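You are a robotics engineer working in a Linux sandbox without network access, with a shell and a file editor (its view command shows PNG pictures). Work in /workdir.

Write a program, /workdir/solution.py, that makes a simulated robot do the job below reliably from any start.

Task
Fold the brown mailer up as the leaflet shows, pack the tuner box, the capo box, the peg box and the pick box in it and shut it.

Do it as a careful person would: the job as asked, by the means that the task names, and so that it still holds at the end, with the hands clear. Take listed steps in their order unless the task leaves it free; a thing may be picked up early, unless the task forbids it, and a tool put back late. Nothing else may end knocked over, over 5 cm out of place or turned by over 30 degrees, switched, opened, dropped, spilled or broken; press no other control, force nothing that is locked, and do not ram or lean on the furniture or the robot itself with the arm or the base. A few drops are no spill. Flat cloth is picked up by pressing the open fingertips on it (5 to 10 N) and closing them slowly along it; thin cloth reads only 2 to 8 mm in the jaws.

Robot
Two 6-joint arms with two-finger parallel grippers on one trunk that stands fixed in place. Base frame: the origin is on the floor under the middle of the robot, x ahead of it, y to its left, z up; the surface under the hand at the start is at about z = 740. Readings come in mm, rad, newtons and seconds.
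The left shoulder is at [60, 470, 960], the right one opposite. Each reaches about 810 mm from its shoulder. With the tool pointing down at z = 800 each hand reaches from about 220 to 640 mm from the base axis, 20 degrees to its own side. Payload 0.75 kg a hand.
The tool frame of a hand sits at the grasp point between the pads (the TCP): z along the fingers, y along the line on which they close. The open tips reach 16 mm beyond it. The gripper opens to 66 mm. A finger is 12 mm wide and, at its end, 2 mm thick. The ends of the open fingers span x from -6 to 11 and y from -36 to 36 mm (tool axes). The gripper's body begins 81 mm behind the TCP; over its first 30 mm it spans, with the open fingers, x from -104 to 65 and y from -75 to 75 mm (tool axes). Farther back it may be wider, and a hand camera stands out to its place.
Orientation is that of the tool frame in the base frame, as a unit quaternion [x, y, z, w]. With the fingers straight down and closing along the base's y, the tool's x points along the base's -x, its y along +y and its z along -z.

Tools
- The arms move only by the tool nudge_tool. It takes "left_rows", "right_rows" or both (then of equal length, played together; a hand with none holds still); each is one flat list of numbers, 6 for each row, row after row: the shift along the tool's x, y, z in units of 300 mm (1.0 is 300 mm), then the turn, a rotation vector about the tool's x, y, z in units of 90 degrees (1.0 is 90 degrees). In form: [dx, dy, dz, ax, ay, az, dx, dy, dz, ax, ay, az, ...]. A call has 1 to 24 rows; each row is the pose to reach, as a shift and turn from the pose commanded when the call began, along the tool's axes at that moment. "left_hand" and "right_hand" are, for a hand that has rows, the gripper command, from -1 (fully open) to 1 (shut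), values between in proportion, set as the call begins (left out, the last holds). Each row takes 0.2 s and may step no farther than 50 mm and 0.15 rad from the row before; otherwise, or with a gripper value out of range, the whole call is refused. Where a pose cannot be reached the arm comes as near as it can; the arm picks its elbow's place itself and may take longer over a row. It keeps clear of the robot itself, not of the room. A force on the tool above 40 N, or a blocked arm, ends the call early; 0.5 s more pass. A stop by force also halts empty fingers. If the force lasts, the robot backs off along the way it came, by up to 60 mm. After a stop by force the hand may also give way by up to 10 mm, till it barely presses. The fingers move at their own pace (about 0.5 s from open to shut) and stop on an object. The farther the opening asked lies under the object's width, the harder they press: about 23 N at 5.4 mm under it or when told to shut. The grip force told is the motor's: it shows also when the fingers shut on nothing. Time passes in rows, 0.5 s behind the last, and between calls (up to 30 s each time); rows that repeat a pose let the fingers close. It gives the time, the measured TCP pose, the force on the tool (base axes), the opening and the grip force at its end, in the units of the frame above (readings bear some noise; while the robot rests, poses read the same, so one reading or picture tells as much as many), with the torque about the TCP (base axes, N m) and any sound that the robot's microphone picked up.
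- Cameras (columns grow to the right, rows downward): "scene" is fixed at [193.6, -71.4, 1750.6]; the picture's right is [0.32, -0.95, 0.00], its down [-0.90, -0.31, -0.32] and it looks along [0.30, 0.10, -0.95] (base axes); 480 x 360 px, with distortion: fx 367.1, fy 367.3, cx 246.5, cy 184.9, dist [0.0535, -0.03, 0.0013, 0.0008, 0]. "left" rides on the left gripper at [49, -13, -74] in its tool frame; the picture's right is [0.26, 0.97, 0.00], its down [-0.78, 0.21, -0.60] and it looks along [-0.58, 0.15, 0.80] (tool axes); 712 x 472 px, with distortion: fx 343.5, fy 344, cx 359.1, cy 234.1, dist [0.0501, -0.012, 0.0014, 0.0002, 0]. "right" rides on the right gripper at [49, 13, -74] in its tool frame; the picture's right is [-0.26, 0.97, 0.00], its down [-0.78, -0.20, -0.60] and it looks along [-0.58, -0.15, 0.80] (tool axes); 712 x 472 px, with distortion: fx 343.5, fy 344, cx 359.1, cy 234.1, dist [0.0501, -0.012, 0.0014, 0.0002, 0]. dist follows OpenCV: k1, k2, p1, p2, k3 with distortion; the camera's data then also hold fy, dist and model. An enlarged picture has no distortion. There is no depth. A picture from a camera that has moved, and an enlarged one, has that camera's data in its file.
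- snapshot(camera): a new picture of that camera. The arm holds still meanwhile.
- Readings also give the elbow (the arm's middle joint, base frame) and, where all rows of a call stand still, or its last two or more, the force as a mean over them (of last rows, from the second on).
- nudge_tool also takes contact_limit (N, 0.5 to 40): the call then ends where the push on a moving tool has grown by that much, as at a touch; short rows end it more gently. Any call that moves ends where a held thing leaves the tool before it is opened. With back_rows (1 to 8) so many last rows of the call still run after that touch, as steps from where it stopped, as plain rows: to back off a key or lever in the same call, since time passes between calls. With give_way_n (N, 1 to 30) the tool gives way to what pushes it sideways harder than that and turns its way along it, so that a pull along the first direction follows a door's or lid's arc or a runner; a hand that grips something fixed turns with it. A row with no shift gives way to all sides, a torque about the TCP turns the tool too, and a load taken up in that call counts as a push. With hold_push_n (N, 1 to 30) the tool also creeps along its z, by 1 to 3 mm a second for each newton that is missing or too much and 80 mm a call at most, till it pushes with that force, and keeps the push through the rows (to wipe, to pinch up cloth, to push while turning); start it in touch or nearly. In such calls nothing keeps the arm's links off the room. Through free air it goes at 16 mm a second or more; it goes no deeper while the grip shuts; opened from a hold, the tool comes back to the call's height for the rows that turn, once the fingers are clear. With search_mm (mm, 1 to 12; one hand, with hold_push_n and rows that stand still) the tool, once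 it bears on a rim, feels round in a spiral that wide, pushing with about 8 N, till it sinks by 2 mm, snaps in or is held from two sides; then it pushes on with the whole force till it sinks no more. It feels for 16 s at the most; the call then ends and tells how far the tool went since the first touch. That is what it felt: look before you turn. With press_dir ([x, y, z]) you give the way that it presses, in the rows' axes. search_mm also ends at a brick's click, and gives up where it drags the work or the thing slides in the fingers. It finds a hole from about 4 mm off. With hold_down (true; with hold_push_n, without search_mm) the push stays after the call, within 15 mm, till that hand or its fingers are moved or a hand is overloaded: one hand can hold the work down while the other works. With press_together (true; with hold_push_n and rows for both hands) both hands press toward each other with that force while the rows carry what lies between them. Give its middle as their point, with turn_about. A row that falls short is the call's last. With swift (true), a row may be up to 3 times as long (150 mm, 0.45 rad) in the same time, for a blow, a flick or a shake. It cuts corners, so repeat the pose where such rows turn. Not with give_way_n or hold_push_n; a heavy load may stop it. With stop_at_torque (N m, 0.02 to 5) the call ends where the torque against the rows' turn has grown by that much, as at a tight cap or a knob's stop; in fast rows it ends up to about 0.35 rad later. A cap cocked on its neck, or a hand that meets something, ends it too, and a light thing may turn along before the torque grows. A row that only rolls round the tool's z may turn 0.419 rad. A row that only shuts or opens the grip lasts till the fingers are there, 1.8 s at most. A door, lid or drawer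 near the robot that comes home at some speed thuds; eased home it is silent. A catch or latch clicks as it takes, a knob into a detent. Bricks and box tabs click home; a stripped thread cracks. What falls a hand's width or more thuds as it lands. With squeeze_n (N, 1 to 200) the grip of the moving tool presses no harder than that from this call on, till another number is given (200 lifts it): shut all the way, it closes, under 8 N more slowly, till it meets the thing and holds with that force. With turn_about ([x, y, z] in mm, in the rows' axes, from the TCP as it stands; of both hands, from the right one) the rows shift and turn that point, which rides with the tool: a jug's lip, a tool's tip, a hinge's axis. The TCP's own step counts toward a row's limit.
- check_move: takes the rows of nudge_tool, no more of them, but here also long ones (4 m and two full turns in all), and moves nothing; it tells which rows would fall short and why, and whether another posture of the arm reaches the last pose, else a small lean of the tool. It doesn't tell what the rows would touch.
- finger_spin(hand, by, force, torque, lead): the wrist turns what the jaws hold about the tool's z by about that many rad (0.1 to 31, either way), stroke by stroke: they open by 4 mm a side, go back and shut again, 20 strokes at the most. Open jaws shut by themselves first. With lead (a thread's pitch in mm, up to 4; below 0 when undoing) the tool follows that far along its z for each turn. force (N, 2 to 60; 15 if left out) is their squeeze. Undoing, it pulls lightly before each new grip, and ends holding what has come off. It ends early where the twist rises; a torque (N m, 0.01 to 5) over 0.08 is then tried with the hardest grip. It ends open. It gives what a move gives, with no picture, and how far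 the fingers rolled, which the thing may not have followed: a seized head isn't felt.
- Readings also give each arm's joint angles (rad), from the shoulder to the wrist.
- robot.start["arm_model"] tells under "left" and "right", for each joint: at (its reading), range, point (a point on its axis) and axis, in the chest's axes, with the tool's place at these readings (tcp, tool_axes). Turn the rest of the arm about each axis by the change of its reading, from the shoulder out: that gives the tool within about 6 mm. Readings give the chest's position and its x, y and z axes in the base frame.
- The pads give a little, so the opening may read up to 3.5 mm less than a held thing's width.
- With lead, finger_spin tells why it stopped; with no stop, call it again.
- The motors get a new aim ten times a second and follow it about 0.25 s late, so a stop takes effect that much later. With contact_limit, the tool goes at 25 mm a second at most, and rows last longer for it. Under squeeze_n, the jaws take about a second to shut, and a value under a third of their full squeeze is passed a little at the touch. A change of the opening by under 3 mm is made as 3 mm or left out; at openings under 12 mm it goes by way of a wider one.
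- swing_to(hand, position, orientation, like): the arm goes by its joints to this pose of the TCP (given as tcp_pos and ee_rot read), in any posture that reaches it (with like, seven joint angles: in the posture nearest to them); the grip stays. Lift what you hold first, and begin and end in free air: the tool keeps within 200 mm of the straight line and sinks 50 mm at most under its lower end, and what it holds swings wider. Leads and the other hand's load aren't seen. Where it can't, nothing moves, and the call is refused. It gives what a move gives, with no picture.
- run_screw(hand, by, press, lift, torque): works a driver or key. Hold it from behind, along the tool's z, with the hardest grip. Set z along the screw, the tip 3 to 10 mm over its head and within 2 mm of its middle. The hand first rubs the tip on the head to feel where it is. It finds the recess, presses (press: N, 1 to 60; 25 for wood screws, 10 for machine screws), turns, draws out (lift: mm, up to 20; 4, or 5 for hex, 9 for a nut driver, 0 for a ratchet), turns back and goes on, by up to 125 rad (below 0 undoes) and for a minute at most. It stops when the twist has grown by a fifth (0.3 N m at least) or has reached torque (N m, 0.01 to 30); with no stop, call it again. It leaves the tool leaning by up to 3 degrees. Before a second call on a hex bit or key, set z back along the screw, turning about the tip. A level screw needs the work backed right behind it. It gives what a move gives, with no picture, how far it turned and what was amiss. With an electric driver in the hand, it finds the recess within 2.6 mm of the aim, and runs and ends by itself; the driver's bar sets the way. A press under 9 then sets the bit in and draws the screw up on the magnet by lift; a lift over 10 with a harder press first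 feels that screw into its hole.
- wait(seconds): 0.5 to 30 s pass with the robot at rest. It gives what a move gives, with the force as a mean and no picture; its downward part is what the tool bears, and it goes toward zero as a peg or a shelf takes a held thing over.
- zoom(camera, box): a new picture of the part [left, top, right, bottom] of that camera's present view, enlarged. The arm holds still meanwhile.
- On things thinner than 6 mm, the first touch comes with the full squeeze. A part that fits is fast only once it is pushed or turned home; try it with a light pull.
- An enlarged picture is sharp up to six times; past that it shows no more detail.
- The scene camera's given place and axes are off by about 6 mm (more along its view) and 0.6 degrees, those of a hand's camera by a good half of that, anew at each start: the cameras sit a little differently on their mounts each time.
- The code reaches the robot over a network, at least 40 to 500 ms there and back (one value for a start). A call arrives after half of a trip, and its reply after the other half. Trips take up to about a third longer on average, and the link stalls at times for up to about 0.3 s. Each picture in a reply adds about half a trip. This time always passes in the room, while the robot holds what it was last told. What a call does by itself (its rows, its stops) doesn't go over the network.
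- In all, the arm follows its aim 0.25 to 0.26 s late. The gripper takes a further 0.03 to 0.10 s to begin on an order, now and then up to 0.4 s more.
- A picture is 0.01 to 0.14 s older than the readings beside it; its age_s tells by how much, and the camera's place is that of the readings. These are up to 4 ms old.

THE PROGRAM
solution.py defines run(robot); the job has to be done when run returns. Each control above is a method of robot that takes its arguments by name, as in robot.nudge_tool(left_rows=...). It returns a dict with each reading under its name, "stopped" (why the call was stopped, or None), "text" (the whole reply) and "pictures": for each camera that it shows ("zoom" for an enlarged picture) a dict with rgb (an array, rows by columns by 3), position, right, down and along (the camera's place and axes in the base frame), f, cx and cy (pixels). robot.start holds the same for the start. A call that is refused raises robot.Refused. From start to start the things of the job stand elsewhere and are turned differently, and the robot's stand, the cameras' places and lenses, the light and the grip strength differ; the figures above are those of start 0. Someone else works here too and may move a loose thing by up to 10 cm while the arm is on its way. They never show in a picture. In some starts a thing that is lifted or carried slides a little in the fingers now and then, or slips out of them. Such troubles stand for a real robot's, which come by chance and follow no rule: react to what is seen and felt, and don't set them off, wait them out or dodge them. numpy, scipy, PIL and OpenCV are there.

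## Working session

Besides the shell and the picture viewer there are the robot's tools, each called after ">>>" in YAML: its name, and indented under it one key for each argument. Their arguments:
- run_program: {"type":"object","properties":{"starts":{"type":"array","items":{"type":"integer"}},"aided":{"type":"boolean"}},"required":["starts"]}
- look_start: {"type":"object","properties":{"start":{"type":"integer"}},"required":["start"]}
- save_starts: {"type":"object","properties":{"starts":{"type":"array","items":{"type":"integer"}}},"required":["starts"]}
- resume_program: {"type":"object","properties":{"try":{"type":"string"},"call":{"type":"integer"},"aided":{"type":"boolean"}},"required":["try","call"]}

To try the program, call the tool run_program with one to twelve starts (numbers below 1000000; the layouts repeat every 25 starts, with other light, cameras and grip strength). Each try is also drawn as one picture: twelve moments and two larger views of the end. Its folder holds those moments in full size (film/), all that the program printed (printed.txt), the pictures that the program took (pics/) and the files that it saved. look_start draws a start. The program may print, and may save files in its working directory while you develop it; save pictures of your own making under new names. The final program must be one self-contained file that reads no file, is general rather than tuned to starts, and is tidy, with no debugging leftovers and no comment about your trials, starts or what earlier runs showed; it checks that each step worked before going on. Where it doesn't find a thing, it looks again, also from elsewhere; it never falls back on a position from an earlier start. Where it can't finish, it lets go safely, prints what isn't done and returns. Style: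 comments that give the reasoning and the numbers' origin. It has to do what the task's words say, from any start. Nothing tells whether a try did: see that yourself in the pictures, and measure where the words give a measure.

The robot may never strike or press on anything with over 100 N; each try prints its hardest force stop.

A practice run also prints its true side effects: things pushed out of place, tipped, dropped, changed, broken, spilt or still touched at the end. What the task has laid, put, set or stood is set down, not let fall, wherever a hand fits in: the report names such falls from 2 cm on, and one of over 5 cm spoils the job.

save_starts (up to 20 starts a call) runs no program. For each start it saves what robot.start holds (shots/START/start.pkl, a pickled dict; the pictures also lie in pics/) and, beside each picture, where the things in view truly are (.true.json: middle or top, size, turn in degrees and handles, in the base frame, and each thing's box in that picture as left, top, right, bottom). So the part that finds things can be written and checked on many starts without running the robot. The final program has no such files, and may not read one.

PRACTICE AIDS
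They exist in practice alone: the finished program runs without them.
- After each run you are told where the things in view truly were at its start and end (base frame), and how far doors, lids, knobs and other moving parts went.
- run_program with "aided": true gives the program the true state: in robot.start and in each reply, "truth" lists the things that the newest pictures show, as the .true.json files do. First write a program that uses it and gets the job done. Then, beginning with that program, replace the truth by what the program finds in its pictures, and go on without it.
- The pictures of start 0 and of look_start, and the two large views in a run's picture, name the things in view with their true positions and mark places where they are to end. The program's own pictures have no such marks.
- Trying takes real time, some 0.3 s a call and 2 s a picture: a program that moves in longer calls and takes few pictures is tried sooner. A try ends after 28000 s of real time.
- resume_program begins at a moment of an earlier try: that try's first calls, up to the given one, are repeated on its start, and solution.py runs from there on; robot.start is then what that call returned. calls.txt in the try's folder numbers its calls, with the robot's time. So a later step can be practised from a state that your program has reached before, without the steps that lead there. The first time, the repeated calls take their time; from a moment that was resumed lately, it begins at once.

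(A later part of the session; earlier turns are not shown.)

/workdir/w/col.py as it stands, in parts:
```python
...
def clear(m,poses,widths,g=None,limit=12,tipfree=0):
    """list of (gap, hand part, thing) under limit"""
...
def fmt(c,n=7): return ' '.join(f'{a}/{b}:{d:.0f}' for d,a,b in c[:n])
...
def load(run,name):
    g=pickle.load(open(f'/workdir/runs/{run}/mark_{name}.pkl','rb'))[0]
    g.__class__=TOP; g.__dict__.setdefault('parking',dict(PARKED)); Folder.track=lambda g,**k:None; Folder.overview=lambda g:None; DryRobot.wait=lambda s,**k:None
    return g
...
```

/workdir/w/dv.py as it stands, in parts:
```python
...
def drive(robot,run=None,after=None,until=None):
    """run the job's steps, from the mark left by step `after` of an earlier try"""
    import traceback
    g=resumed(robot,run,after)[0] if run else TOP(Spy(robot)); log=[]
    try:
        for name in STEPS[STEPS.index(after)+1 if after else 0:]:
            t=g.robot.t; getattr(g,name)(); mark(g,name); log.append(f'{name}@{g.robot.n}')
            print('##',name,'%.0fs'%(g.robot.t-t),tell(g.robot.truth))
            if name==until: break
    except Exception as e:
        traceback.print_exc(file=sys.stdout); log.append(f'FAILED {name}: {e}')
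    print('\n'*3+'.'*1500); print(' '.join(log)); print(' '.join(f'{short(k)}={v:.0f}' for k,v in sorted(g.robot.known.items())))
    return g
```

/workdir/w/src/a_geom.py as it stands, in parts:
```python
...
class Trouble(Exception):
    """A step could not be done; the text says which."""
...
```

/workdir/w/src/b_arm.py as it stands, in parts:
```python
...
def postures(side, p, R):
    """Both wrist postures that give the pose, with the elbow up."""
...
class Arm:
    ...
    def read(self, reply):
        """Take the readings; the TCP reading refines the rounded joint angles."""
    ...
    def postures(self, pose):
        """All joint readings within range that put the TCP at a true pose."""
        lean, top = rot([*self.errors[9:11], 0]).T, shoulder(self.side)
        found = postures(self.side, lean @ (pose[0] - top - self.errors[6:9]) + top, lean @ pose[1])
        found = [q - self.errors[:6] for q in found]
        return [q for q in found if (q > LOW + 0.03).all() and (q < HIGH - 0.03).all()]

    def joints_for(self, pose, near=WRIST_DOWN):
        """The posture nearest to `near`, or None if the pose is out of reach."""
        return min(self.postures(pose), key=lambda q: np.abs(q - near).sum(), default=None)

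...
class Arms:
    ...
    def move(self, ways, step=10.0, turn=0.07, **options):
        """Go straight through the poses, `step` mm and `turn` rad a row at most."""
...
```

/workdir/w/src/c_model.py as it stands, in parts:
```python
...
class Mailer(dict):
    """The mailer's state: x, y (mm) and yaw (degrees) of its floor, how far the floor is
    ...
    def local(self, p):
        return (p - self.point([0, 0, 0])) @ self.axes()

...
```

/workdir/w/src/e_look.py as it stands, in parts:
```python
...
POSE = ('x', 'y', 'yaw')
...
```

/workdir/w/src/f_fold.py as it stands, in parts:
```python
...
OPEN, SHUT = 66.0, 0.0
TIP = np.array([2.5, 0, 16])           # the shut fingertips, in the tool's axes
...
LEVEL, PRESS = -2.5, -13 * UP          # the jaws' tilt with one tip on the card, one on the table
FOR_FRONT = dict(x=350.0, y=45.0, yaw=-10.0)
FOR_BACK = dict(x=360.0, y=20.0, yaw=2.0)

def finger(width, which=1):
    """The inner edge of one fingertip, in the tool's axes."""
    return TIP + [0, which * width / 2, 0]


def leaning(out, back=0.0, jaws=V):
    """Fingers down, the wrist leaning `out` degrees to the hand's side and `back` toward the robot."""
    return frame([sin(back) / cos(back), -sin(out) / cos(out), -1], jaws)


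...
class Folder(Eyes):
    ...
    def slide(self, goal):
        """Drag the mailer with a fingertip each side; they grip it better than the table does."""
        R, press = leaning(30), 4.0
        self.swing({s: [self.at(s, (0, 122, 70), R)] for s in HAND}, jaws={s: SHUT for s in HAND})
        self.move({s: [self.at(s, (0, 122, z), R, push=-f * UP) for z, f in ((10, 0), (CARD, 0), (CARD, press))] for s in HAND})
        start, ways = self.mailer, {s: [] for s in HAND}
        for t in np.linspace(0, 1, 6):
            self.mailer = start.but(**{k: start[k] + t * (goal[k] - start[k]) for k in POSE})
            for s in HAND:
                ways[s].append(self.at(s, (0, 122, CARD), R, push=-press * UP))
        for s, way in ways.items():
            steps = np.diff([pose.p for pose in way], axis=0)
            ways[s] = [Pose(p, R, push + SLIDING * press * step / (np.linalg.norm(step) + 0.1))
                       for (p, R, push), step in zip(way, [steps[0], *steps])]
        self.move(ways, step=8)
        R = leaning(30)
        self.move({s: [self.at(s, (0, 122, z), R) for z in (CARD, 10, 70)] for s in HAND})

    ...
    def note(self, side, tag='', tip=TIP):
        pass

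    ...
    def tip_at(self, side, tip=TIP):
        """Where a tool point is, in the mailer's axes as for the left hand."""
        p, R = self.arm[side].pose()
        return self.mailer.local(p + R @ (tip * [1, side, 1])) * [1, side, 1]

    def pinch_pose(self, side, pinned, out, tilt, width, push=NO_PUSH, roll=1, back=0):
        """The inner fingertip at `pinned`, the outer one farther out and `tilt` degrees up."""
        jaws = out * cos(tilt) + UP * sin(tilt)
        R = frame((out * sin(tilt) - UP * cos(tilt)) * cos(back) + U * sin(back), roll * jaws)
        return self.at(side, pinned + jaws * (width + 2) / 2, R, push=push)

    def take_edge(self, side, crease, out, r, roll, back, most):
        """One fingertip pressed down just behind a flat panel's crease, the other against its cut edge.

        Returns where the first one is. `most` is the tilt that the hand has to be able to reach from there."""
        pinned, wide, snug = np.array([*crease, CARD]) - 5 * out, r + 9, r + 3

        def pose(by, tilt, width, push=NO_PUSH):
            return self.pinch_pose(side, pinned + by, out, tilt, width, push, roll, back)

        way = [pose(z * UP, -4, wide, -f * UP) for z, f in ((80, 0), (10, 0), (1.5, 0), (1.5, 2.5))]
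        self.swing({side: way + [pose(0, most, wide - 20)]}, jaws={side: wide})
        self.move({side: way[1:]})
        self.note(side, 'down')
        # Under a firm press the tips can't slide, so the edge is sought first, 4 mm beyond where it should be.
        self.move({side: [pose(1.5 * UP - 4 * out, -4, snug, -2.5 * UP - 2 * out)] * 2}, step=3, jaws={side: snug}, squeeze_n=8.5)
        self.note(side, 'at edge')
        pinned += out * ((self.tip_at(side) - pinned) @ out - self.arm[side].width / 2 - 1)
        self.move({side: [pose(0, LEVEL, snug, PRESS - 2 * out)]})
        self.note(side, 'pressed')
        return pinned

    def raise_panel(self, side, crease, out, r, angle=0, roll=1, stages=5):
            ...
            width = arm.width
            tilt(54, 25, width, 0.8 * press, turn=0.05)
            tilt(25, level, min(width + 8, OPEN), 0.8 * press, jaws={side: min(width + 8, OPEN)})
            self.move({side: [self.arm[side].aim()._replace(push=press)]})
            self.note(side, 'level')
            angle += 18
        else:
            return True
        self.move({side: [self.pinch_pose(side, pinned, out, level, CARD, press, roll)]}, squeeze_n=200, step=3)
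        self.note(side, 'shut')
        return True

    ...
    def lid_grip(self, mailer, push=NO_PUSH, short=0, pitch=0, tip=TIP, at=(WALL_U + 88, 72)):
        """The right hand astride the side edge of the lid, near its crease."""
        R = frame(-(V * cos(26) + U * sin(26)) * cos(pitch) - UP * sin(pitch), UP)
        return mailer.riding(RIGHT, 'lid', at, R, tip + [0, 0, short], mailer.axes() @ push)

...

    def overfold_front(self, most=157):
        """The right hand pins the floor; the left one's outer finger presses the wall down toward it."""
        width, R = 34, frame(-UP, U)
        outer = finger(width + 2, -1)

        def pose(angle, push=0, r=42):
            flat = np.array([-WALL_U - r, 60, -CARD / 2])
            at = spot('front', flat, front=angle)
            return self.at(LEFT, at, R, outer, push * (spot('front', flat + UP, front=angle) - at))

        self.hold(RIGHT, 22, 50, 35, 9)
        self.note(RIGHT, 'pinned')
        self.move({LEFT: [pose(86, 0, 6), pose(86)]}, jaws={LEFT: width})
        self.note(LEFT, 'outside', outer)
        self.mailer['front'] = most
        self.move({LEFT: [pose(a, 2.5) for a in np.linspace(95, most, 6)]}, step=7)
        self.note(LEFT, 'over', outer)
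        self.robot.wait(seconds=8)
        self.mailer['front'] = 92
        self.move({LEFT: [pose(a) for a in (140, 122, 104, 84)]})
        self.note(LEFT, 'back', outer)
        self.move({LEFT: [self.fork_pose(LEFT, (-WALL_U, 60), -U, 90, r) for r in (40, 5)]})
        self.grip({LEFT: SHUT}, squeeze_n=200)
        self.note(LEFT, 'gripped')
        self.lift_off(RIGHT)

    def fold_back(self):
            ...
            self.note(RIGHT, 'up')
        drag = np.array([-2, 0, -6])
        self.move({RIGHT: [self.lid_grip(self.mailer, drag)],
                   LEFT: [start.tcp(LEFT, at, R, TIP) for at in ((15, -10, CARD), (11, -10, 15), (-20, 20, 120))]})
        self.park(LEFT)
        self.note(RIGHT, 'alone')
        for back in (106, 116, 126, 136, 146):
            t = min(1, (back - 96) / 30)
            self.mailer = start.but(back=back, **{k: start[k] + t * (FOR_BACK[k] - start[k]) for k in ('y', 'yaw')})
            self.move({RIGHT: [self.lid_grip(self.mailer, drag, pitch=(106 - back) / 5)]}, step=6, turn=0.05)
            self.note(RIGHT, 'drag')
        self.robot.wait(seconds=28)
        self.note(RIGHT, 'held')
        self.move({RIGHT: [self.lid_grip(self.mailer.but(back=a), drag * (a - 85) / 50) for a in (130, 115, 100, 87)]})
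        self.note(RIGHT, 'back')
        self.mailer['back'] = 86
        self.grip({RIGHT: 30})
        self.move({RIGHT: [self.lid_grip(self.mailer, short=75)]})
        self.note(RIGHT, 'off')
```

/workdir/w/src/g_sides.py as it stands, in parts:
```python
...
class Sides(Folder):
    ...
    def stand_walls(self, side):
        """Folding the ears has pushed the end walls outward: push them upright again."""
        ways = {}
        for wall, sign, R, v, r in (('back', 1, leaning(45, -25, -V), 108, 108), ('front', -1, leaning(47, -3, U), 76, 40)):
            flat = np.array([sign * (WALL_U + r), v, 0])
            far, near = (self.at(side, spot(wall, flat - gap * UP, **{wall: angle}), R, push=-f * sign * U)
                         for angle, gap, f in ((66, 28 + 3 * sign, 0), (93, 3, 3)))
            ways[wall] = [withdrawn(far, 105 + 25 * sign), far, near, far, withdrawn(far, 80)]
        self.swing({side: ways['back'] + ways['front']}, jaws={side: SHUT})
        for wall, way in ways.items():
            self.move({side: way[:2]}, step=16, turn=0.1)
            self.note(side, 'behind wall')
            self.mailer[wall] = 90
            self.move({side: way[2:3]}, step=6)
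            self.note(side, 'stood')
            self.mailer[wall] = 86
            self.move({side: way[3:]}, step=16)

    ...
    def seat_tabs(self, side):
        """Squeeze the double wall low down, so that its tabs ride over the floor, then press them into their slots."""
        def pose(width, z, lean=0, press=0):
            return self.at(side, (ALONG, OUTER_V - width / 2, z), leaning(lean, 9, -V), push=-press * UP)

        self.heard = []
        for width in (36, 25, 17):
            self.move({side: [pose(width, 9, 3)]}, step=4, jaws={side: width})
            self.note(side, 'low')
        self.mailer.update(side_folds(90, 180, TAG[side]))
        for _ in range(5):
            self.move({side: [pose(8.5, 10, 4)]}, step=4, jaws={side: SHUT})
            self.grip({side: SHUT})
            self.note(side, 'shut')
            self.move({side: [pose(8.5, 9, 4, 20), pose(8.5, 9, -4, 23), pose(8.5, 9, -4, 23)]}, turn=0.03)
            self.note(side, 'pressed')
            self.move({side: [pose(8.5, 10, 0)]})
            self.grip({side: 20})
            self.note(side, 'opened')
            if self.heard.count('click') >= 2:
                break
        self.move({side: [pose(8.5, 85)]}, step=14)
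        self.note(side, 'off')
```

```bash
cd /workdir/w; cat > t3.py <<'E'
from col import *
g=load('070_start14','place_blank'); a=g.arm[LEFT]
np.set_printoptions(precision=2)
def margin(side,p):
    qs=postures(side,p.p,p.R)
    if not qs: return -1,9
    best=max(qs,key=lambda q:min((q-LOW).min(),(HIGH-q).min()))
    m=np.minimum(best-LOW,HIGH-best); m[2]-=0.3
    return m.min(),m.argmin()
for x in (335,345,355):
  for yaw in (-12,-6,0,6):
    for y in (45,65,85):
        m=g.mailer=Mailer(x=x,y=y,yaw=yaw); o=[]
        L=min(margin(LEFT,g.pinch_pose(LEFT,np.array([-50.5,60,3]),-U,t,w,NO_PUSH,-1)) for t,w in ((-4,66),(54,58),(54,45)))
        sc=g.lid_grip(m, pitch=36, tip=finger(50, -1) - [0, 5, 0], at=(WALL_U + 88 + (145 - 72) * 0.3, 145))
        R=[margin(RIGHT,p) for p in [sc,g.lid_grip(m.but(tipped=19),pitch=10,tip=finger(50, -1) + [0, 1.5, 0], at=(WALL_U + 88, 68))]+[g.lid_grip(m.but(back=b)) for b in (56,76,96)]]
        L2=margin(LEFT,m.tcp(LEFT,(15,-10,3),leaning(8,27,-V),TIP))
        print(x,y,yaw,'L %.2f/%d'%L,'L2 %.2f/%d'%L2,'R',' '.join('%.2f/%d'%r for r in R))
E
python t3.py
```

```text
335 45 -12 L 0.11/1 L2 0.54/1 R 0.35/1 0.37/1 0.44/1 0.59/1 0.67/1
335 65 -12 L 0.16/1 L2 0.58/1 R 0.33/1 0.34/1 0.42/1 0.56/1 0.64/1
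335 85 -12 L 0.20/1 L2 0.61/1 R 0.30/1 0.32/1 0.40/1 0.54/1 0.62/1
335 45 -6 L 0.15/1 L2 0.53/1 R 0.25/1 0.28/1 0.38/1 0.54/1 0.63/1
335 65 -6 L 0.20/1 L2 0.57/1 R 0.22/1 0.26/1 0.35/1 0.51/1 0.61/1
335 85 -6 L 0.24/1 L2 0.60/1 R 0.19/1 0.23/1 0.33/1 0.49/1 0.58/1
335 45 0 L 0.19/1 L2 0.51/1 R 0.12/1 0.18/1 0.30/1 0.48/1 0.59/1
335 65 0 L 0.23/1 L2 0.55/1 R 0.08/1 0.15/1 0.27/1 0.45/1 0.56/1
335 85 0 L 0.27/1 L2 0.59/1 R 0.04/1 0.11/1 0.24/1 0.42/1 0.54/1
335 45 6 L 0.23/1 L2 0.49/1 R -0.09/1 0.05/1 0.21/1 0.41/1 0.54/1
335 65 6 L 0.27/1 L2 0.53/1 R -0.22/1 -0.01/1 0.17/1 0.38/1 0.51/1
335 85 6 L 0.30/1 L2 0.57/1 R -1.00/9 -0.08/1 0.13/1 0.35/1 0.49/1
345 45 -12 L 0.08/1 L2 0.53/1 R 0.32/1 0.35/1 0.43/1 0.57/1 0.65/1
345 65 -12 L 0.13/1 L2 0.57/1 R 0.30/1 0.32/1 0.40/1 0.55/1 0.63/1
345 85 -12 L 0.18/1 L2 0.60/1 R 0.28/1 0.30/1 0.38/1 0.52/1 0.60/1
345 45 -6 L 0.12/1 L2 0.52/1 R 0.22/1 0.26/1 0.36/1 0.52/1 0.62/1
345 65 -6 L 0.17/1 L2 0.56/1 R 0.19/1 0.23/1 0.33/1 0.49/1 0.59/1
345 85 -6 L 0.21/1 L2 0.59/1 R 0.16/1 0.20/1 0.31/1 0.47/1 0.57/1
345 45 0 L 0.17/1 L2 0.50/1 R 0.08/1 0.15/1 0.27/1 0.46/1 0.57/1
345 65 0 L 0.21/1 L2 0.54/1 R 0.04/1 0.11/1 0.25/1 0.43/1 0.55/1
345 85 0 L 0.25/1 L2 0.58/1 R -0.01/1 0.07/1 0.21/1 0.40/1 0.52/1
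345 45 6 L 0.21/1 L2 0.48/1 R -0.23/1 0.00/1 0.18/1 0.39/1 0.52/1
345 65 6 L 0.25/1 L2 0.52/1 R -1.00/9 -0.06/1 0.14/1 0.36/1 0.50/1
345 85 6 L 0.28/1 L2 0.56/1 R -1.00/9 -0.18/1 0.10/1 0.32/1 0.47/1
355 45 -12 L 0.04/1 L2 0.52/1 R 0.30/1 0.33/1 0.41/1 0.56/1 0.64/1
355 65 -12 L 0.10/1 L2 0.56/1 R 0.28/1 0.30/1 0.39/1 0.53/1 0.62/1
355 85 -12 L 0.15/1 L2 0.59/1 R 0.26/1 0.27/1 0.36/1 0.51/1 0.59/1
355 45 -6 L 0.09/1 L2 0.51/1 R 0.19/1 0.23/1 0.34/1 0.50/1 0.60/1
355 65 -6 L 0.15/1 L2 0.54/1 R 0.16/1 0.20/1 0.31/1 0.48/1 0.58/1
355 85 -6 L 0.19/1 L2 0.58/1 R 0.13/1 0.17/1 0.28/1 0.45/1 0.55/1
355 45 0 L 0.14/1 L2 0.49/1 R 0.03/1 0.12/1 0.25/1 0.44/1 0.56/1
355 65 0 L 0.19/1 L2 0.53/1 R -0.01/1 0.08/1 0.22/1 0.41/1 0.53/1
355 85 0 L 0.23/1 L2 0.57/1 R -0.08/1 0.03/1 0.19/1 0.38/1 0.51/1
355 45 6 L 0.18/1 L2 0.47/1 R -1.00/9 -0.06/1 0.15/1 0.36/1 0.51/1
355 65 6 L 0.23/1 L2 0.51/1 R -1.00/9 -0.15/1 0.11/1 0.33/1 0.48/1
355 85 6 L 0.26/1 L2 0.55/1 R -1.00/9 -1.00/9 0.06/1 0.30/1 0.45/1
```

```bash
cd /workdir/w; cat > t3.py <<'E'
from col import *
g=load('070_start14','place_blank'); a=g.arm[LEFT]
np.set_printoptions(precision=2)
for x in (340,360):
  for yaw in (-12,-6,0,6):
    for y in (20,50,80):
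        m=g.mailer=Mailer(x=x,y=y,yaw=yaw,front=92); q=g.arm[RIGHT].joints_for(g.lid_grip(m.but(back=96))); o=[]
        for b in (106,116,126,136,146):
            p=g.lid_grip(m.but(back=b),pitch=(106-b)/5); q2=g.arm[RIGHT].joints_for(p,q)
            if q2 is None: o.append('X'); continue
            q=q2; o.append('%.2f,%.2f,%.2f'%(q[1],q[3],q[4]))
        print(x,y,yaw,' | '.join(o),fmt([c for c in clear(m.but(back=146),{RIGHT:p},{RIGHT:2},None,25) if c[2] in('deck','table')]))
E
python t3.py
```

```text
340 20 -12 0.52,2.53,0.74 | 0.53,2.69,0.78 | 0.56,2.84,0.83 | 0.60,2.97,0.90 | 0.66,-0.05,-1.06 Rmotor/deck:6 Rbar/table:10 Rbar/deck:14 Rdummy/table:18
340 50 -12 0.56,2.58,0.68 | 0.57,2.74,0.72 | 0.59,2.89,0.77 | 0.63,-0.11,-0.91 | 0.68,0.01,-0.99 Rmotor/deck:6 Rbar/table:10 Rbar/deck:14 Rdummy/table:18
340 80 -12 0.59,2.62,0.62 | 0.60,2.79,0.65 | 0.62,2.95,0.70 | 0.66,-0.06,-0.84 | 0.70,0.06,-0.91 Rmotor/deck:6 Rbar/table:10 Rbar/deck:14 Rdummy/table:18
340 20 -6 0.55,2.30,0.75 | 0.55,2.45,0.78 | 0.57,2.60,0.83 | 0.61,2.74,0.89 | 0.66,2.87,0.97 Rbar/table:10 Rmotor/deck:17 Rdummy/table:18
340 50 -6 0.58,2.33,0.70 | 0.59,2.50,0.72 | 0.60,2.65,0.77 | 0.63,2.79,0.83 | 0.68,2.92,0.90 Rbar/table:10 Rmotor/deck:17 Rdummy/table:18
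340 80 -6 0.62,2.36,0.64 | 0.62,2.53,0.66 | 0.64,2.69,0.70 | 0.66,2.84,0.76 | 0.71,2.97,0.83 Rbar/table:10 Rmotor/deck:17 Rdummy/table:18
340 20 0 0.58,2.08,0.78 | 0.58,2.23,0.80 | 0.59,2.37,0.83 | 0.62,2.52,0.89 | 0.67,2.64,0.96 Rbar/table:10 Rdummy/table:18
340 50 0 0.62,2.11,0.73 | 0.61,2.26,0.74 | 0.62,2.42,0.78 | 0.65,2.56,0.83 | 0.69,2.70,0.89 Rbar/table:10 Rdummy/table:18
340 80 0 0.65,2.12,0.68 | 0.65,2.29,0.69 | 0.66,2.45,0.72 | 0.68,2.60,0.76 | 0.71,2.74,0.83 Rbar/table:10 Rdummy/table:18
340 20 6 0.62,1.88,0.82 | 0.61,2.01,0.83 | 0.62,2.16,0.85 | 0.64,2.30,0.89 | 0.68,2.43,0.95 Rbar/table:10 Rdummy/table:18
340 50 6 0.66,1.90,0.78 | 0.65,2.04,0.78 | 0.65,2.19,0.80 | 0.67,2.34,0.83 | 0.70,2.47,0.89 Rbar/table:10 Rdummy/table:18
340 80 6 0.69,1.91,0.73 | 0.68,2.06,0.73 | 0.68,2.22,0.74 | 0.70,2.37,0.78 | 0.73,2.51,0.83 Rbar/table:10 Rdummy/table:18
360 20 -12 0.55,2.46,0.72 | 0.55,2.62,0.75 | 0.58,2.77,0.81 | 0.61,2.91,0.87 | 0.66,-0.11,-1.03 Rbar/table:10 Rmotor/deck:15 Rdummy/table:18
360 50 -12 0.58,2.50,0.66 | 0.58,2.67,0.69 | 0.61,2.82,0.74 | 0.64,2.96,0.80 | 0.69,-0.06,-0.96 Rbar/table:10 Rmotor/deck:15 Rdummy/table:18
360 80 -12 0.61,2.54,0.60 | 0.62,2.71,0.63 | 0.64,2.87,0.68 | 0.67,3.02,0.74 | 0.72,-0.00,-0.89 Rbar/table:10 Rmotor/deck:15 Rdummy/table:18
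360 20 -6 0.57,2.22,0.74 | 0.58,2.38,0.76 | 0.59,2.53,0.81 | 0.62,2.67,0.87 | 0.67,2.80,0.94 Rbar/table:10 Rdummy/table:18
360 50 -6 0.61,2.26,0.69 | 0.61,2.42,0.71 | 0.62,2.58,0.75 | 0.65,2.73,0.80 | 0.69,2.86,0.87 Rbar/table:10 Rdummy/table:18
360 80 -6 0.64,2.28,0.63 | 0.64,2.46,0.65 | 0.65,2.62,0.68 | 0.68,2.77,0.74 | 0.72,2.90,0.80 Rbar/table:10 Rdummy/table:18
360 20 0 0.61,2.01,0.78 | 0.60,2.16,0.79 | 0.61,2.31,0.82 | 0.64,2.45,0.86 | 0.68,2.58,0.93 Rbar/table:10 Rdummy/table:18
360 50 0 0.64,2.03,0.73 | 0.64,2.19,0.73 | 0.64,2.35,0.76 | 0.67,2.49,0.81 | 0.70,2.63,0.87 Rbar/table:10 Rdummy/table:18
360 80 0 0.68,2.05,0.68 | 0.67,2.21,0.68 | 0.68,2.38,0.70 | 0.70,2.53,0.74 | 0.73,2.67,0.80 Rbar/table:10 Rdummy/table:18
360 20 6 0.65,1.81,0.83 | 0.64,1.95,0.82 | 0.64,2.09,0.84 | 0.66,2.23,0.87 | 0.70,2.36,0.93 Rbar/table:10 Rdummy/table:18
360 50 6 0.69,1.83,0.78 | 0.67,1.98,0.78 | 0.67,2.12,0.79 | 0.69,2.27,0.82 | 0.72,2.41,0.87 Rbar/table:10 Rdummy/table:18
360 80 6 0.73,1.84,0.74 | 0.71,1.99,0.73 | 0.71,2.14,0.74 | 0.72,2.30,0.76 | 0.75,2.44,0.81 Rbar/table:10 Rdummy/table:18
```

```bash
cd /workdir; for s in 0 1 3 14; do echo $s; awk '/## place_blank/,0' runs/070_start$s/printed.txt | grep -E " (down|at edge|pressed|planted) " | head -7 | sed -E 's/(bE[LR]|fE[LR]|back|front)=[-0-9]* //g' | cut -c1-130; done;  awk '/## make_ears/,0' runs/070_start1/printed.txt | head -8 | sed -E 's/(bE[LR]|fE[LR]|back|front)=[-0-9]* //g' | cut -c1-130
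```

```text
0
111 down l tip [-84.5  61.    2.6] lag [ 0.4 -1.  -0.4] F [-3.  5.  3.] w 65.5 sq 0.0  @352,45,-8
112 at edge l tip [-75.6  63.5   2.7] lag [-1.6 -3.5 -0.4] F [-2.  2.  1.] w 59.8 sq 0.6  @358,44,-9
113 pressed l tip [-74.6  63.5   1.9] lag [-0.8 -3.5 -0.3] F [-7.  6. 20.] w 60.1 sq 1.2  @358,44,-9
236 down l tip [ -3.3 185.5   3.5] lag [ 0.3 -0.9 -1.3] F [ 0. -1.  8.] w 64.2 sq 0.7 @398,8,1
237 at edge l tip [ -2.9 182.    3. ] lag [-0.1 -4.4 -0.5] F [-4.  8.  4.] w 57.8 sq 1.9 @398,8,1
238 pressed l tip [ -3.5 182.7   2.5] lag [ 0.5 -1.1 -0.8] F [-0.  6. 15.] w 56.9 sq 0.1 @398,8,1
254 planted l tip [ -4.2 219.7   1. ] lag [ 1.2 -1.4  0.5] F [-3.  2.  6.] w 25.1 sq 0.0 inL=11 @402,5,-3
1
 96 down l tip [-86.1  60.2   3.2] lag [ 1.9 -0.2 -1.1] F [-2.  4.  8.] w 65.0 sq 0.5  @355,37,-10
 97 at edge l tip [-74.5  63.7   3.6] lag [-2.7 -3.7 -1.3] F [-4.  4.  3.] w 59.2 sq 0.6  @362,37,-12
 98 pressed l tip [-72.5  64.1   2.1] lag [-2.1 -4.1 -0.4] F [-4.  4. 21.] w 59.6 sq 1.1  @363,37,-12
214 down l tip [ -4.7 186.4   3.8] lag [ 1.7 -1.8 -1.5] F [-3.  3. 10.] w 64.1 sq 1.9 @404,2,0
215 at edge l tip [ -2.9 187.8   3.2] lag [ -0.1 -10.3  -0.8] F [-9. 12. 16.] w 60.0 sq 5.4 @404,2,0
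216 pressed l tip [ -3.5 188.3   2.6] lag [ 0.5 -1.8 -0.9] F [-0.  3. 22.] w 58.2 sq 2.0 @404,2,0
3
 96 down l tip [-86.7  62.    2.7] lag [ 2.5 -2.  -0.5] F [-5.  5.  6.] w 65.3 sq 0.7  @349,36,-10
 97 at edge l tip [-72.1  62.6   3.1] lag [-5.  -2.6 -0.7] F [ 2. -2. -2.] w 59.8 sq 0.1  @358,34,-11
 98 pressed l tip [-72.1  62.8   1.9] lag [ 0.1 -2.8 -0.2] F [-3.  1. 18.] w 60.3 sq 0.8  @358,34,-11
217 down l tip [ -4.7 185.5   3.6] lag [ 1.7 -0.9 -1.4] F [-5.  3.  8.] w 64.0 sq 0.5 @396,-1,-1
218 at edge l tip [ -3.1 185.5   3.1] lag [ 0.1 -8.  -0.6] F [-7. 10. 14.] w 58.5 sq 4.6 @396,-1,-1
219 pressed l tip [ -3.7 185.5   2.3] lag [ 0.7 -0.6 -0.6] F [-2.  3. 24.] w 57.2 sq 0.3 @396,-1,-1
235 planted l tip [ -3.1 219.7   0.9] lag [ 0.1 -1.4  0.6] F [-3.  3.  8.] w 25.2 sq 0.1 inL=10 @403,-5,-3
14
 96 down l tip [-85.8  60.4   1.4] lag [ 1.6 -0.4  0.7] F [-1.  1.  4.] w 65.7 sq 0.0  @360,39,-12
 97 at edge l tip [-79.3  60.6   1.5] lag [ 2.1 -0.6  0.9] F [-6.  3.  4.] w 59.8 sq 0.6  @363,38,-12
 98 pressed l tip [-75.   64.    0.2] lag [-4.1 -4.   1.4] F [ 2. -2. 14.] w 59.2 sq 0.1  @367,38,-13
216 down l tip [ -2.5 185.4   2.4] lag [-0.5 -0.8 -0.2] F [-1.  0.  3.] w 63.5 sq 0.0 @402,4,0
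217 at edge l tip [ -1.8 182.1   2.4] lag [-1.2 -4.5  0. ] F [-2.  6.  4.] w 58.6 sq 2.5 @402,3,0
218 pressed l tip [ -2.8 182.2   1.2] lag [-0.2 -0.8  0.5] F [ 1.  2. 15.] w 57.4 sq 0.0 @402,3,0
234 planted l tip [ -4.4 218.8   0.5] lag [ 1.4 -0.5  1. ] F [1. 1. 4.] w 25.4 sq 0.0 inL=12 @407,0,-4
## make_ears 149s @404,1,0
214 down l tip [ -4.7 186.4   3.8] lag [ 1.7 -1.8 -1.5] F [-3.  3. 10.] w 64.1 sq 1.9 @404,2,0
215 at edge l tip [ -2.9 187.8   3.2] lag [ -0.1 -10.3  -0.8] F [-9. 12. 16.] w 60.0 sq 5.4 @404,2,0
216 pressed l tip [ -3.5 188.3   2.6] lag [ 0.5 -1.8 -0.9] F [-0.  3. 22.] w 58.2 sq 2.0 @404,2,0
217 pinched l tip [ -3.7 188.8   2.6] lag [ 0.7 -2.3 -0.9] F [-3.  5. 22.] w 57.1 sq 7.6 @404,2,0
218 up l tip [ -3.7 177.7  13.1] lag [0.7 5.3 3.8] F [ 3.  3. 14.] w 40.2 sq 0.0 @404,2,0
Traceback (most recent call last):
  File "/workdir/w/dv.py", line 128, in drive
```

```bash
cd /workdir/w; python - <<'E'
p='src/f_fold.py'; s=open(p).read()
s=s.replace("FOR_FRONT = dict(x=350.0, y=45.0, yaw=-10.0)\nFOR_BACK = dict(x=360.0, y=20.0, yaw=2.0)","FOR_FRONT = dict(x=342.0, y=72.0, yaw=-8.0)\nFOR_BACK = dict(y=55.0, yaw=2.0)")
s=s.replace("""        self.move({side: [pose(1.5 * UP - 4 * out, -4, snug, -2.5 * UP - 2 * out)] * 2}, step=3, jaws={side: snug}, squeeze_n=8.5)
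""","""        felt = self.tip_at(side)[2] - self.tip_aimed(side)[2]
        self.move({side: [pose((1.5 + felt) * UP - by * out, -4, width, -UP - 0.4 * by * out) for by, width in ((0, wide), (4, snug), (4, snug))]},
                  step=3, jaws={side: snug}, squeeze_n=8.5)
""")
s=s.replace("""    def pinch_pose(self""","""    def tip_aimed(self, side):
        p, R, _ = self.arm[side].aim()
        return self.mailer.local(p + R @ TIP) * [1, side, 1]

    def pinch_pose(self""")
open(p,'w').write(s)
E
cat > ../solution.py <<'E'
import sys
sys.path.insert(0,'/workdir/w')
from col import *
def run(robot): drive(robot,'070_start14','clear_table','make_left')
E
```

```text
(no output)
```

>>> resume_program:
  try: "070_start14"
  call: 82
  aided: true

```text
start 14: the program ran to its end; ended at 757 s after 190 calls; force stops 0; side effects: none; picture: runs/072_start14/film.png
truly, at the start (base frame, mm): brown mailer middle [344.0, -31.0, 741.0], turned -115.0 degrees; tuner box middle [367.0, 279.0, 750.0], turned -103.0 degrees; brown mailer inside top [348.0, -33.0, 743.0], turned -115.0 degrees; capo box middle [537.0, 275.0, 749.0], turned -112.0 degrees; peg box middle [642.0, -301.0, 750.0], turned -107.0 degrees; pick box middle [497.0, -356.0, 749.0], turned -111.0 degrees; brown mailer left front ear middle [319.0, 107.0, 741.0], turned to -0.0 degrees (shut 90.0, open 0.0); brown mailer left wall top middle [411.0, 108.0, 741.0], turned to 0.0 degrees (shut 90.0, open 0.0); brown mailer left outer wall middle [397.0, 79.0, 741.0], turned to -0.0 degrees (shut 90.0, open 0.0); brown mailer left inner wall middle [424.0, 136.0, 741.0], turned to 0.0 degrees (shut 90.0, open 0.0); brown mailer right back ear middle [370.0, -170.0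, 741.0], turned to 0.0 degrees (shut 90.0, open 0.0); brown mailer right lid wing middle [451.0, -196.0, 741.0], turned to 0.0 degrees (shut 90.0, open 0.0); brown mailer front wall middle [269.0, 5.0, 741.0], turned to 0.0 degrees (shut 90.0, open 0.0); brown mailer right outer wall middle [292.0, -141.0, 741.0], turned to -0.0 degrees (shut 90.0, open 0.0); brown mailer right wall top middle [278.0, -170.0, 741.0], turned to 0.0 degrees (shut 90.0, open 0.0); brown mailer right inner wall middle [265.0, -198.0, 741.0], turned to 0.0 degrees (shut 90.0, open 0.0)
truly, at the end (base frame, mm): brown mailer middle [408.0, 20.0, 741.0], turned -90.0 degrees; tuner box middle [405.0, 406.0, 750.0], turned -90.0 degrees; brown mailer inside top [412.0, 20.0, 743.0], turned -90.0 degrees; capo box middle [505.0, 406.0, 749.0], turned -90.0 degrees; peg box middle [406.0, -407.0, 750.0], turned -90.0 degrees; pick box middle [497.0, -356.0, 749.0], turned -111.0 degrees; brown mailer right inner wall middle [409.0, -165.0, 742.0], turned to -0.1 degrees (shut 90.0, open 0.0); brown mailer right lid wing middle [469.0, -82.0, 853.0], turned to -1.1 degrees (shut 90.0, open 0.0); brown mailer right wall top middle [409.0, -133.0, 742.0], turned to 0.1 degrees (shut 90.0, open 0.0); brown mailer right front ear middle [376.0, -69.0, 770.0], turned to 91.8 degrees (shut 90.0, open 0.0); brown mailer right outer wall middle [409.0, -102.0, 742.0], turned to 0.0 degrees (shut 90.0, open 0.0); brown mailer right back ear middle [441.0, -70.0, 770.0], turned to 88.4 degrees (shut 90.0, open 0.0)
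truly, parts that move: brown mailer left front ear turns from 90 (shut) to 0 (open) degrees: -0 at the start, -15.9 to 160 on the way, 89.5 at the end; brown mailer left wall top turns from 90 (shut) to 0 (open) degrees: 0 at the start, -0.8 to 94.3 on the way, 83.1 at the end; brown mailer left outer wall turns from 90 (shut) to 0 (open) degrees: -0 at the start, -0.2 to 90.7 on the way, 89.5 at the end; brown mailer left inner wall turns from 90 (shut) to 0 (open) degrees: 0 at the start, -0.1 to 100.5 on the way, 96.1 at the end; brown mailer right back ear turns from 90 (shut) to 0 (open) degrees: 0 at the start, -27.7 to 151.3 on the way, 88.4 at the end; brown mailer right lid wing turns from 90 (shut) to 0 (open) degrees: 0 at the start, -5.1 to 2.7 on the way, -1.1 at the end; brown mailer front wall turns from 90 (shut) to 0 (open) degrees: 0 at the start, 0 to 142 on the way, 87.4 at the end; brown mailer right outer wall turns from 90 (shut) to 0 (open) degrees: -0 at the start, -0 to 1.2 on the way, 0 at the end
90 topL=82 wingL=1 @408,19,0 z746 tilt3
266 pressed l tip [-5.2 90.   6. ] lag [ 2.2 -0.9  3. ] F [ 1.  2. 22.] w 8.4 sq 28.4 back=87 bEL=90 front=87 fEL=90 fER=92 inL=97 outL=90 topL=83 wingL=1 @406,20,0
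268 opened l tip [-3.3 89.7  7. ] lag [ 0.3 -0.7  3. ] F [ 3. -3. -2.] w 20.1 sq 0.1 back=87 bEL=90 front=87 fEL=90 fER=92 inL=96 outL=90 topL=83 wingL=1 @408,20,0
269 off l tip [-2.6 89.6 82.3] lag [-0.4 -0.5  2.7] F [ 3. -4. -2.] w 20.1 sq 0.0 back=87 bEL=90 front=87 fEL=90 inL=96 outL=90 topL=83 wingL=1 @408,20,0
272 TRACK x=402.0 y=19.5 yaw=-0.1 front=88 back=90 frontearR=89 backearR=89 frontearL=89 backearL=89 outerL=90 topL=83 innerL=97 agree 316 0.50 | TRUE bER=88 fER=92 wingR=-1 @408,20,0
== mark make_left call 272
## make_left 179s bER=88 fER=92 wingR=-1 @408,20,0



............................................................................................................................................................................................................................................................................................................................................................................................................................................................................................................................................................................................................................................................................................................................................................................................................................................................................................................................................................................................................................................................................................................................................................................................................................................................................................................................................................................................................................................................................................................................................................
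place_blank@92 fold_front@123 make_back@154 place_for_sides@162 make_ears@202 make_left@272
back=87 bEL=90 bER=88 flap=0 front=87 fEL=90 fER=92 inL=96 inR=-0 lid=0 outL=90 outR=0 topL=83 topR=0 wingL=1 wingR=-1
```

```bash
cd /workdir; cat > w/lg.sh <<'E'
#!/bin/bash
# lg.sh run [grep pattern]
grep -v '^\.\.\.' /workdir/runs/$1/printed.txt | sed -E 's/(bE[LR]|fE[LR])=(8[6-9]|9[0-4]) //g; s/wing[LR]=-?[0-2] //g; s/(front|back)ear[LR]=89 //g; s/  +/ /g; s/\[ /[/g; s/\. / /g; s/\.\]/]/g' | grep -E "${2:-.}" | cut -c1-${3:-165}
E
chmod +x w/lg.sh; w/lg.sh 072_start14 ' (down|at edge|pressed|pinned|outside|over|back|gripped|held|off|stood|pinch|low|shut|opened) |TRACK|click|STOP'
```

```text
 95 down l tip [-85.5 61.6 1.4] lag [1.3 -1.6 0.7] F [-3 2 3] w 65.7 sq 0.1 @353,63,-9
 96 at edge l tip [-73.4 62.2 1.8] lag [-3.7 -2.2 -0.1] F [-3 2 -0] w 59.8 sq 0.0 @361,62,-10
 97 pressed l tip [-73.4 62.3 0.4] lag [0.1 -2.3 1.2] F [-6 2 15] w 60.1 sq 1.1 @361,62,-10
114 shut l tip [-55.6 60.4 1.6] lag [10.7 -0.4 1.3] F [-7 2 24] w 1.9 sq 27.8 front=87 @352,60,-9
116 pinned r tip [20.1 -49.5 3.7] lag [1.9 -0.5 0.3] F [1 0 11] w 0.0 sq 21.3 front=87 @353,59,-10
117 outside l tip [-63.9 60.8 39.2] lag [3.9 -0.8 4.1] F [-2 1 -4] w 34.1 sq 1.0 front=74 @359,57,-11
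118 over l tip [-16.5 58.7 24.9] lag [-0.9 1.3 -5.6] F [-4 3 11] w 34.7 sq 2.7 front=141 fEL=-12 fER=-12 @360,57,-12
120 back l tip [-61.1 59.3 40.8] lag [-0.3 0.7 2.3] F [6 -6 -3] w 33.8 sq 0.1 front=84 fEL=-4 fER=-4 @361,57,-12
122 gripped l tip [-52.2 61.3 6.1] lag [-3.3 -1.3 0.4] F [-1 0 -0] w 1.9 sq 28.0 front=89 fEL=-4 fER=-4 @356,59,-10
132 over l tip [20.3 -8.8 5.1] lag [0.6 -1.2 0.3] F [-3 4 2] w 0.0 sq 21.6 back=2 front=84 fEL=-4 fER=-4 lid=1 outL=1 @357,61,-9 z760 tilt17
136 gripped r tip [107.6 -69.9 77.2] lag [-2.9 -2.1 -2.7] F [1 2 0] w 1.9 sq 27.8 back=52 front=83 fEL=-4 fER=-4 lid=4 @354,63,-11
149 held r tip [-25.5 -65.9 53.1] lag [8 -6.1 -2.4] F [-0 -0 10] w 3.4 sq 27.7 back=147 bER=-28 front=83 fER=-4 wingR=-5 @351,57,4
150 back r tip [58.2 -68.5 95.5] lag [1.9 -3.5 -6.1] F [-2 -1 4] w 1.9 sq 27.6 back=89 bER=-13 front=83 fER=-4 lid=-2 @355,54,3
152 off r tip [64.1 -138.9 119.3] lag [-0.1 -0.5 2.8] F [5 2 -3] w 29.8 sq 0.1 back=87 bER=-13 front=83 fER=-4 lid=-2 @355,54,3
154 TRACK x=348.7 y=53.7 yaw=2.5 front=80 back=86 agree 322 0.82 | TRUE bER=-13 fER=-4 @355,54,3
162 TRACK x=396.5 y=3.5 yaw=0.9 front=76 back=83 agree 375 0.74 | TRUE bER=-13 fER=-4 @403,4,1
182 TRACK x=396.0 y=3.0 yaw=0.7 front=70 back=68 agree 315 0.88 | TRUE @403,3,1
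202 TRACK x=396.4 y=3.7 yaw=0.6 front=69 back=66 agree 337 0.92 | TRUE @404,4,1
208 down l tip [-4.6 186.1 2.2] lag [1.6 -1.5 -0 ] F [-3 2 8] w 63.5 sq 0.6 back=66 front=71 @404,4,1
209 at edge l tip [-1.1 181.8 2.2] lag [-1.9 -4.2 0.2] F [-4 7 3] w 58.6 sq 2.1 back=66 front=71 @404,4,1
210 pressed l tip [-2 181.9 1.2] lag [-1 -0.8 0.5] F [2 1 16] w 57.7 sq 0.0 back=66 front=71 @403,3,1
220 stood l tip [47.8 108 105.5] lag [5 0 4] F [6 -2 -2] w 0.3 sq 0.1 back=92 front=71 lid=6 wingL=9 @403,3,1
223 stood l tip [-53.6 75.7 40.2] lag [-2.8 0.3 1.4] F [-3 1 -2] w 0.0 sq 0.0 back=87 front=92 lid=1 @409,0,-4
229 gripped l tip [-3.5 183.2 34.3] lag [0.5 3.7 0.6] F [-3 0 0] w 2.2 sq 28.1 back=86 front=84 inL=26 outL=7 topL=8 @405,19,-5
248 pinch l tip [-5.3 46.8 59.1] lag [2.3 0.9 2.8] F [-1 -0 1] w 51.5 sq 1.3 back=86 front=84 inL=42 outL=89 topL=55 @404,19,-3
249 pinch l tip [-2.9 51.6 45.8] lag [-0.1 -1.4 3.6] F [0 -1 2] w 45.6 sq 0.2 back=86 front=84 inL=42 outL=90 topL=74 @404,19,-3
250 pinch l tip [-1.3 58.4 35.1] lag [-1.7 -2 2.8] F [-1 0 0] w 37.8 sq 1.0 back=86 front=84 inL=43 outL=90 topL=91 @404,19,-4
254 pinch l tip [0 69.6 24.2] lag [-3 -4.7 1.3] F [-1 1 2] w 28.2 sq 1.4 back=85 front=85 inL=58 outL=89 topL=94 @405,23,-3
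255 low l tip [-1.4 75.2 10.1] lag [-1.6 0.1 -1.1] F [-3 5 -0] w 36.3 sq 0.7 back=85 front=85 inL=57 outL=89 topL=94 @406,18,-3
 !! call 256 STOP stopped in row 4 (left hand): the held thing left the tool; the commanded pose is now the measured one
259 low l tip [-2.8 80.3 7.9] lag [-0.2 0.5 1.1] F [1 -4 -2] w 24.8 sq 0.6 back=85 front=85 inL=75 outL=89 topL=88 @406,18,-2
 !! call 260 STOP stopped in row 3 (left hand): the held thing left the tool; the commanded pose is now the measured one
263 low l tip [-3.9 84.6 7.4] lag [0.9 0.2 1.6] F [3 -4 -2] w 17.4 sq 0.1 back=85 front=85 inL=100 outL=90 topL=79 @407,16,0
 !! call 264 heard: click, click
265 shut l tip [-3.5 88.6 7.2] lag [0.5 0.5 2.8] F [4 -6 0] w 8.4 sq 28.3 back=87 front=87 inL=99 outL=90 topL=82 @408,19,0 z746 tilt3
266 pressed l tip [-5.2 90 6 ] lag [2.2 -0.9 3 ] F [1 2 22] w 8.4 sq 28.4 back=87 front=87 inL=97 outL=90 topL=83 @406,20,0
268 opened l tip [-3.3 89.7 7 ] lag [0.3 -0.7 3 ] F [3 -3 -2] w 20.1 sq 0.1 back=87 front=87 inL=96 outL=90 topL=83 @408,20,0
269 off l tip [-2.6 89.6 82.3] lag [-0.4 -0.5 2.7] F [3 -4 -2] w 20.1 sq 0.0 back=87 front=87 inL=96 outL=90 topL=83 @408,20,0
272 TRACK x=402.0 y=19.5 yaw=-0.1 front=88 back=90 outerL=90 topL=83 innerL=97 agree 316 0.50 | TRUE @408,20,0
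```

```bash
cd /workdir/w; python - <<'E'
p='src/f_fold.py'; s=open(p).read()
s=s.replace("""        self.move({side: [self.pinch_pose(side, pinned, out, level, CARD, press, roll)]}, squeeze_n=200, step=3)
""","""        pinned = pinned + out * ((self.tip_at(side) - pinned) @ out - CARD / 2 - 1)
        self.move({side: [self.pinch_pose(side, pinned, out, level, CARD, 0.5 * press, roll)]}, squeeze_n=200, step=4)
""")
s=s.replace("""        self.move({LEFT: [pose(a, 2.5) for a in np.linspace(95, most, 6)]}, step=7)
        self.note(LEFT, 'over', outer)
        self.robot.wait(seconds=8)
""","""        self.move({LEFT: [pose(a, f) for a, f in ((95, 1.5), (110, 2.5), (125, 3), (138, 4), (most, 6))]}, step=7)
        self.note(LEFT, 'over', outer)
        high = self.tip_at(LEFT, outer)[2] - self.tip_aimed(LEFT)[2]
        self.move({LEFT: [pose(most, np.clip(6 + high, 5, 10))]})
        self.note(LEFT, 'over', outer)
        self.robot.wait(seconds=8)
""").replace("most=157","most=153").replace("seconds=28","seconds=8")
s=s.replace("FOR_BACK = dict(y=55.0, yaw=2.0)","FOR_BACK = dict(x=345.0, y=55.0, yaw=2.0)").replace("for k in ('y', 'yaw')})","for k in POSE})")
open(p,'w').write(s)
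p='src/g_sides.py'; s=open(p).read()
s=s.replace("""for wall, sign, R, v, r in (('back', 1, leaning(45, -25, -V), 108, 108), ('front', -1, leaning(47, -3, U), 76, 40)):""",
"""for wall, sign, R, v, r, flank in (('back', 1, leaning(45, -25, -V), 108, 108, 3), ('front', -1, leaning(47, -3, U), 76, 47, 8)):""")
s=s.replace("(93, 3, 3)))","(93, flank, 2.25 + 0.75 * sign)))")
s=s.replace("""        for _ in range(5):
            self.move({side: [pose(8.5, 10, 4)]}, step=4, jaws={side: SHUT})
""","""        for squeeze in (200, 12, 200, 12, 9):
            self.move({side: [pose(8.5, 10, 4)]}, step=4, jaws={side: SHUT}, squeeze_n=200)
""")
s=s.replace("pose(8.5, 9, -4, 23)]}, turn=0.03)","pose(8.5, 9, -4, 23)]}, turn=0.03, squeeze_n=squeeze)")
s=s.replace("""                break
        self.move({side: [pose(8.5, 85)]}, step=14)""","""                break
        else:
            raise Trouble('the tabs did not click home')
        self.move({side: [pose(8.5, 85)]}, step=14)""")
open(p,'w').write(s)
s=open('dv.py').read().replace("print('\\n'*3+'.'*1500); print(' '.join(log))","print('\\n'*3+' '*1500); print(' '.join(log))")
open('dv.py','w').write(s)
E
cat > ../solution.py <<'E'
import sys
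sys.path.insert(0,'/workdir/w')
from col import *
def run(robot): drive(robot)
E
```

```text
(no output)
```

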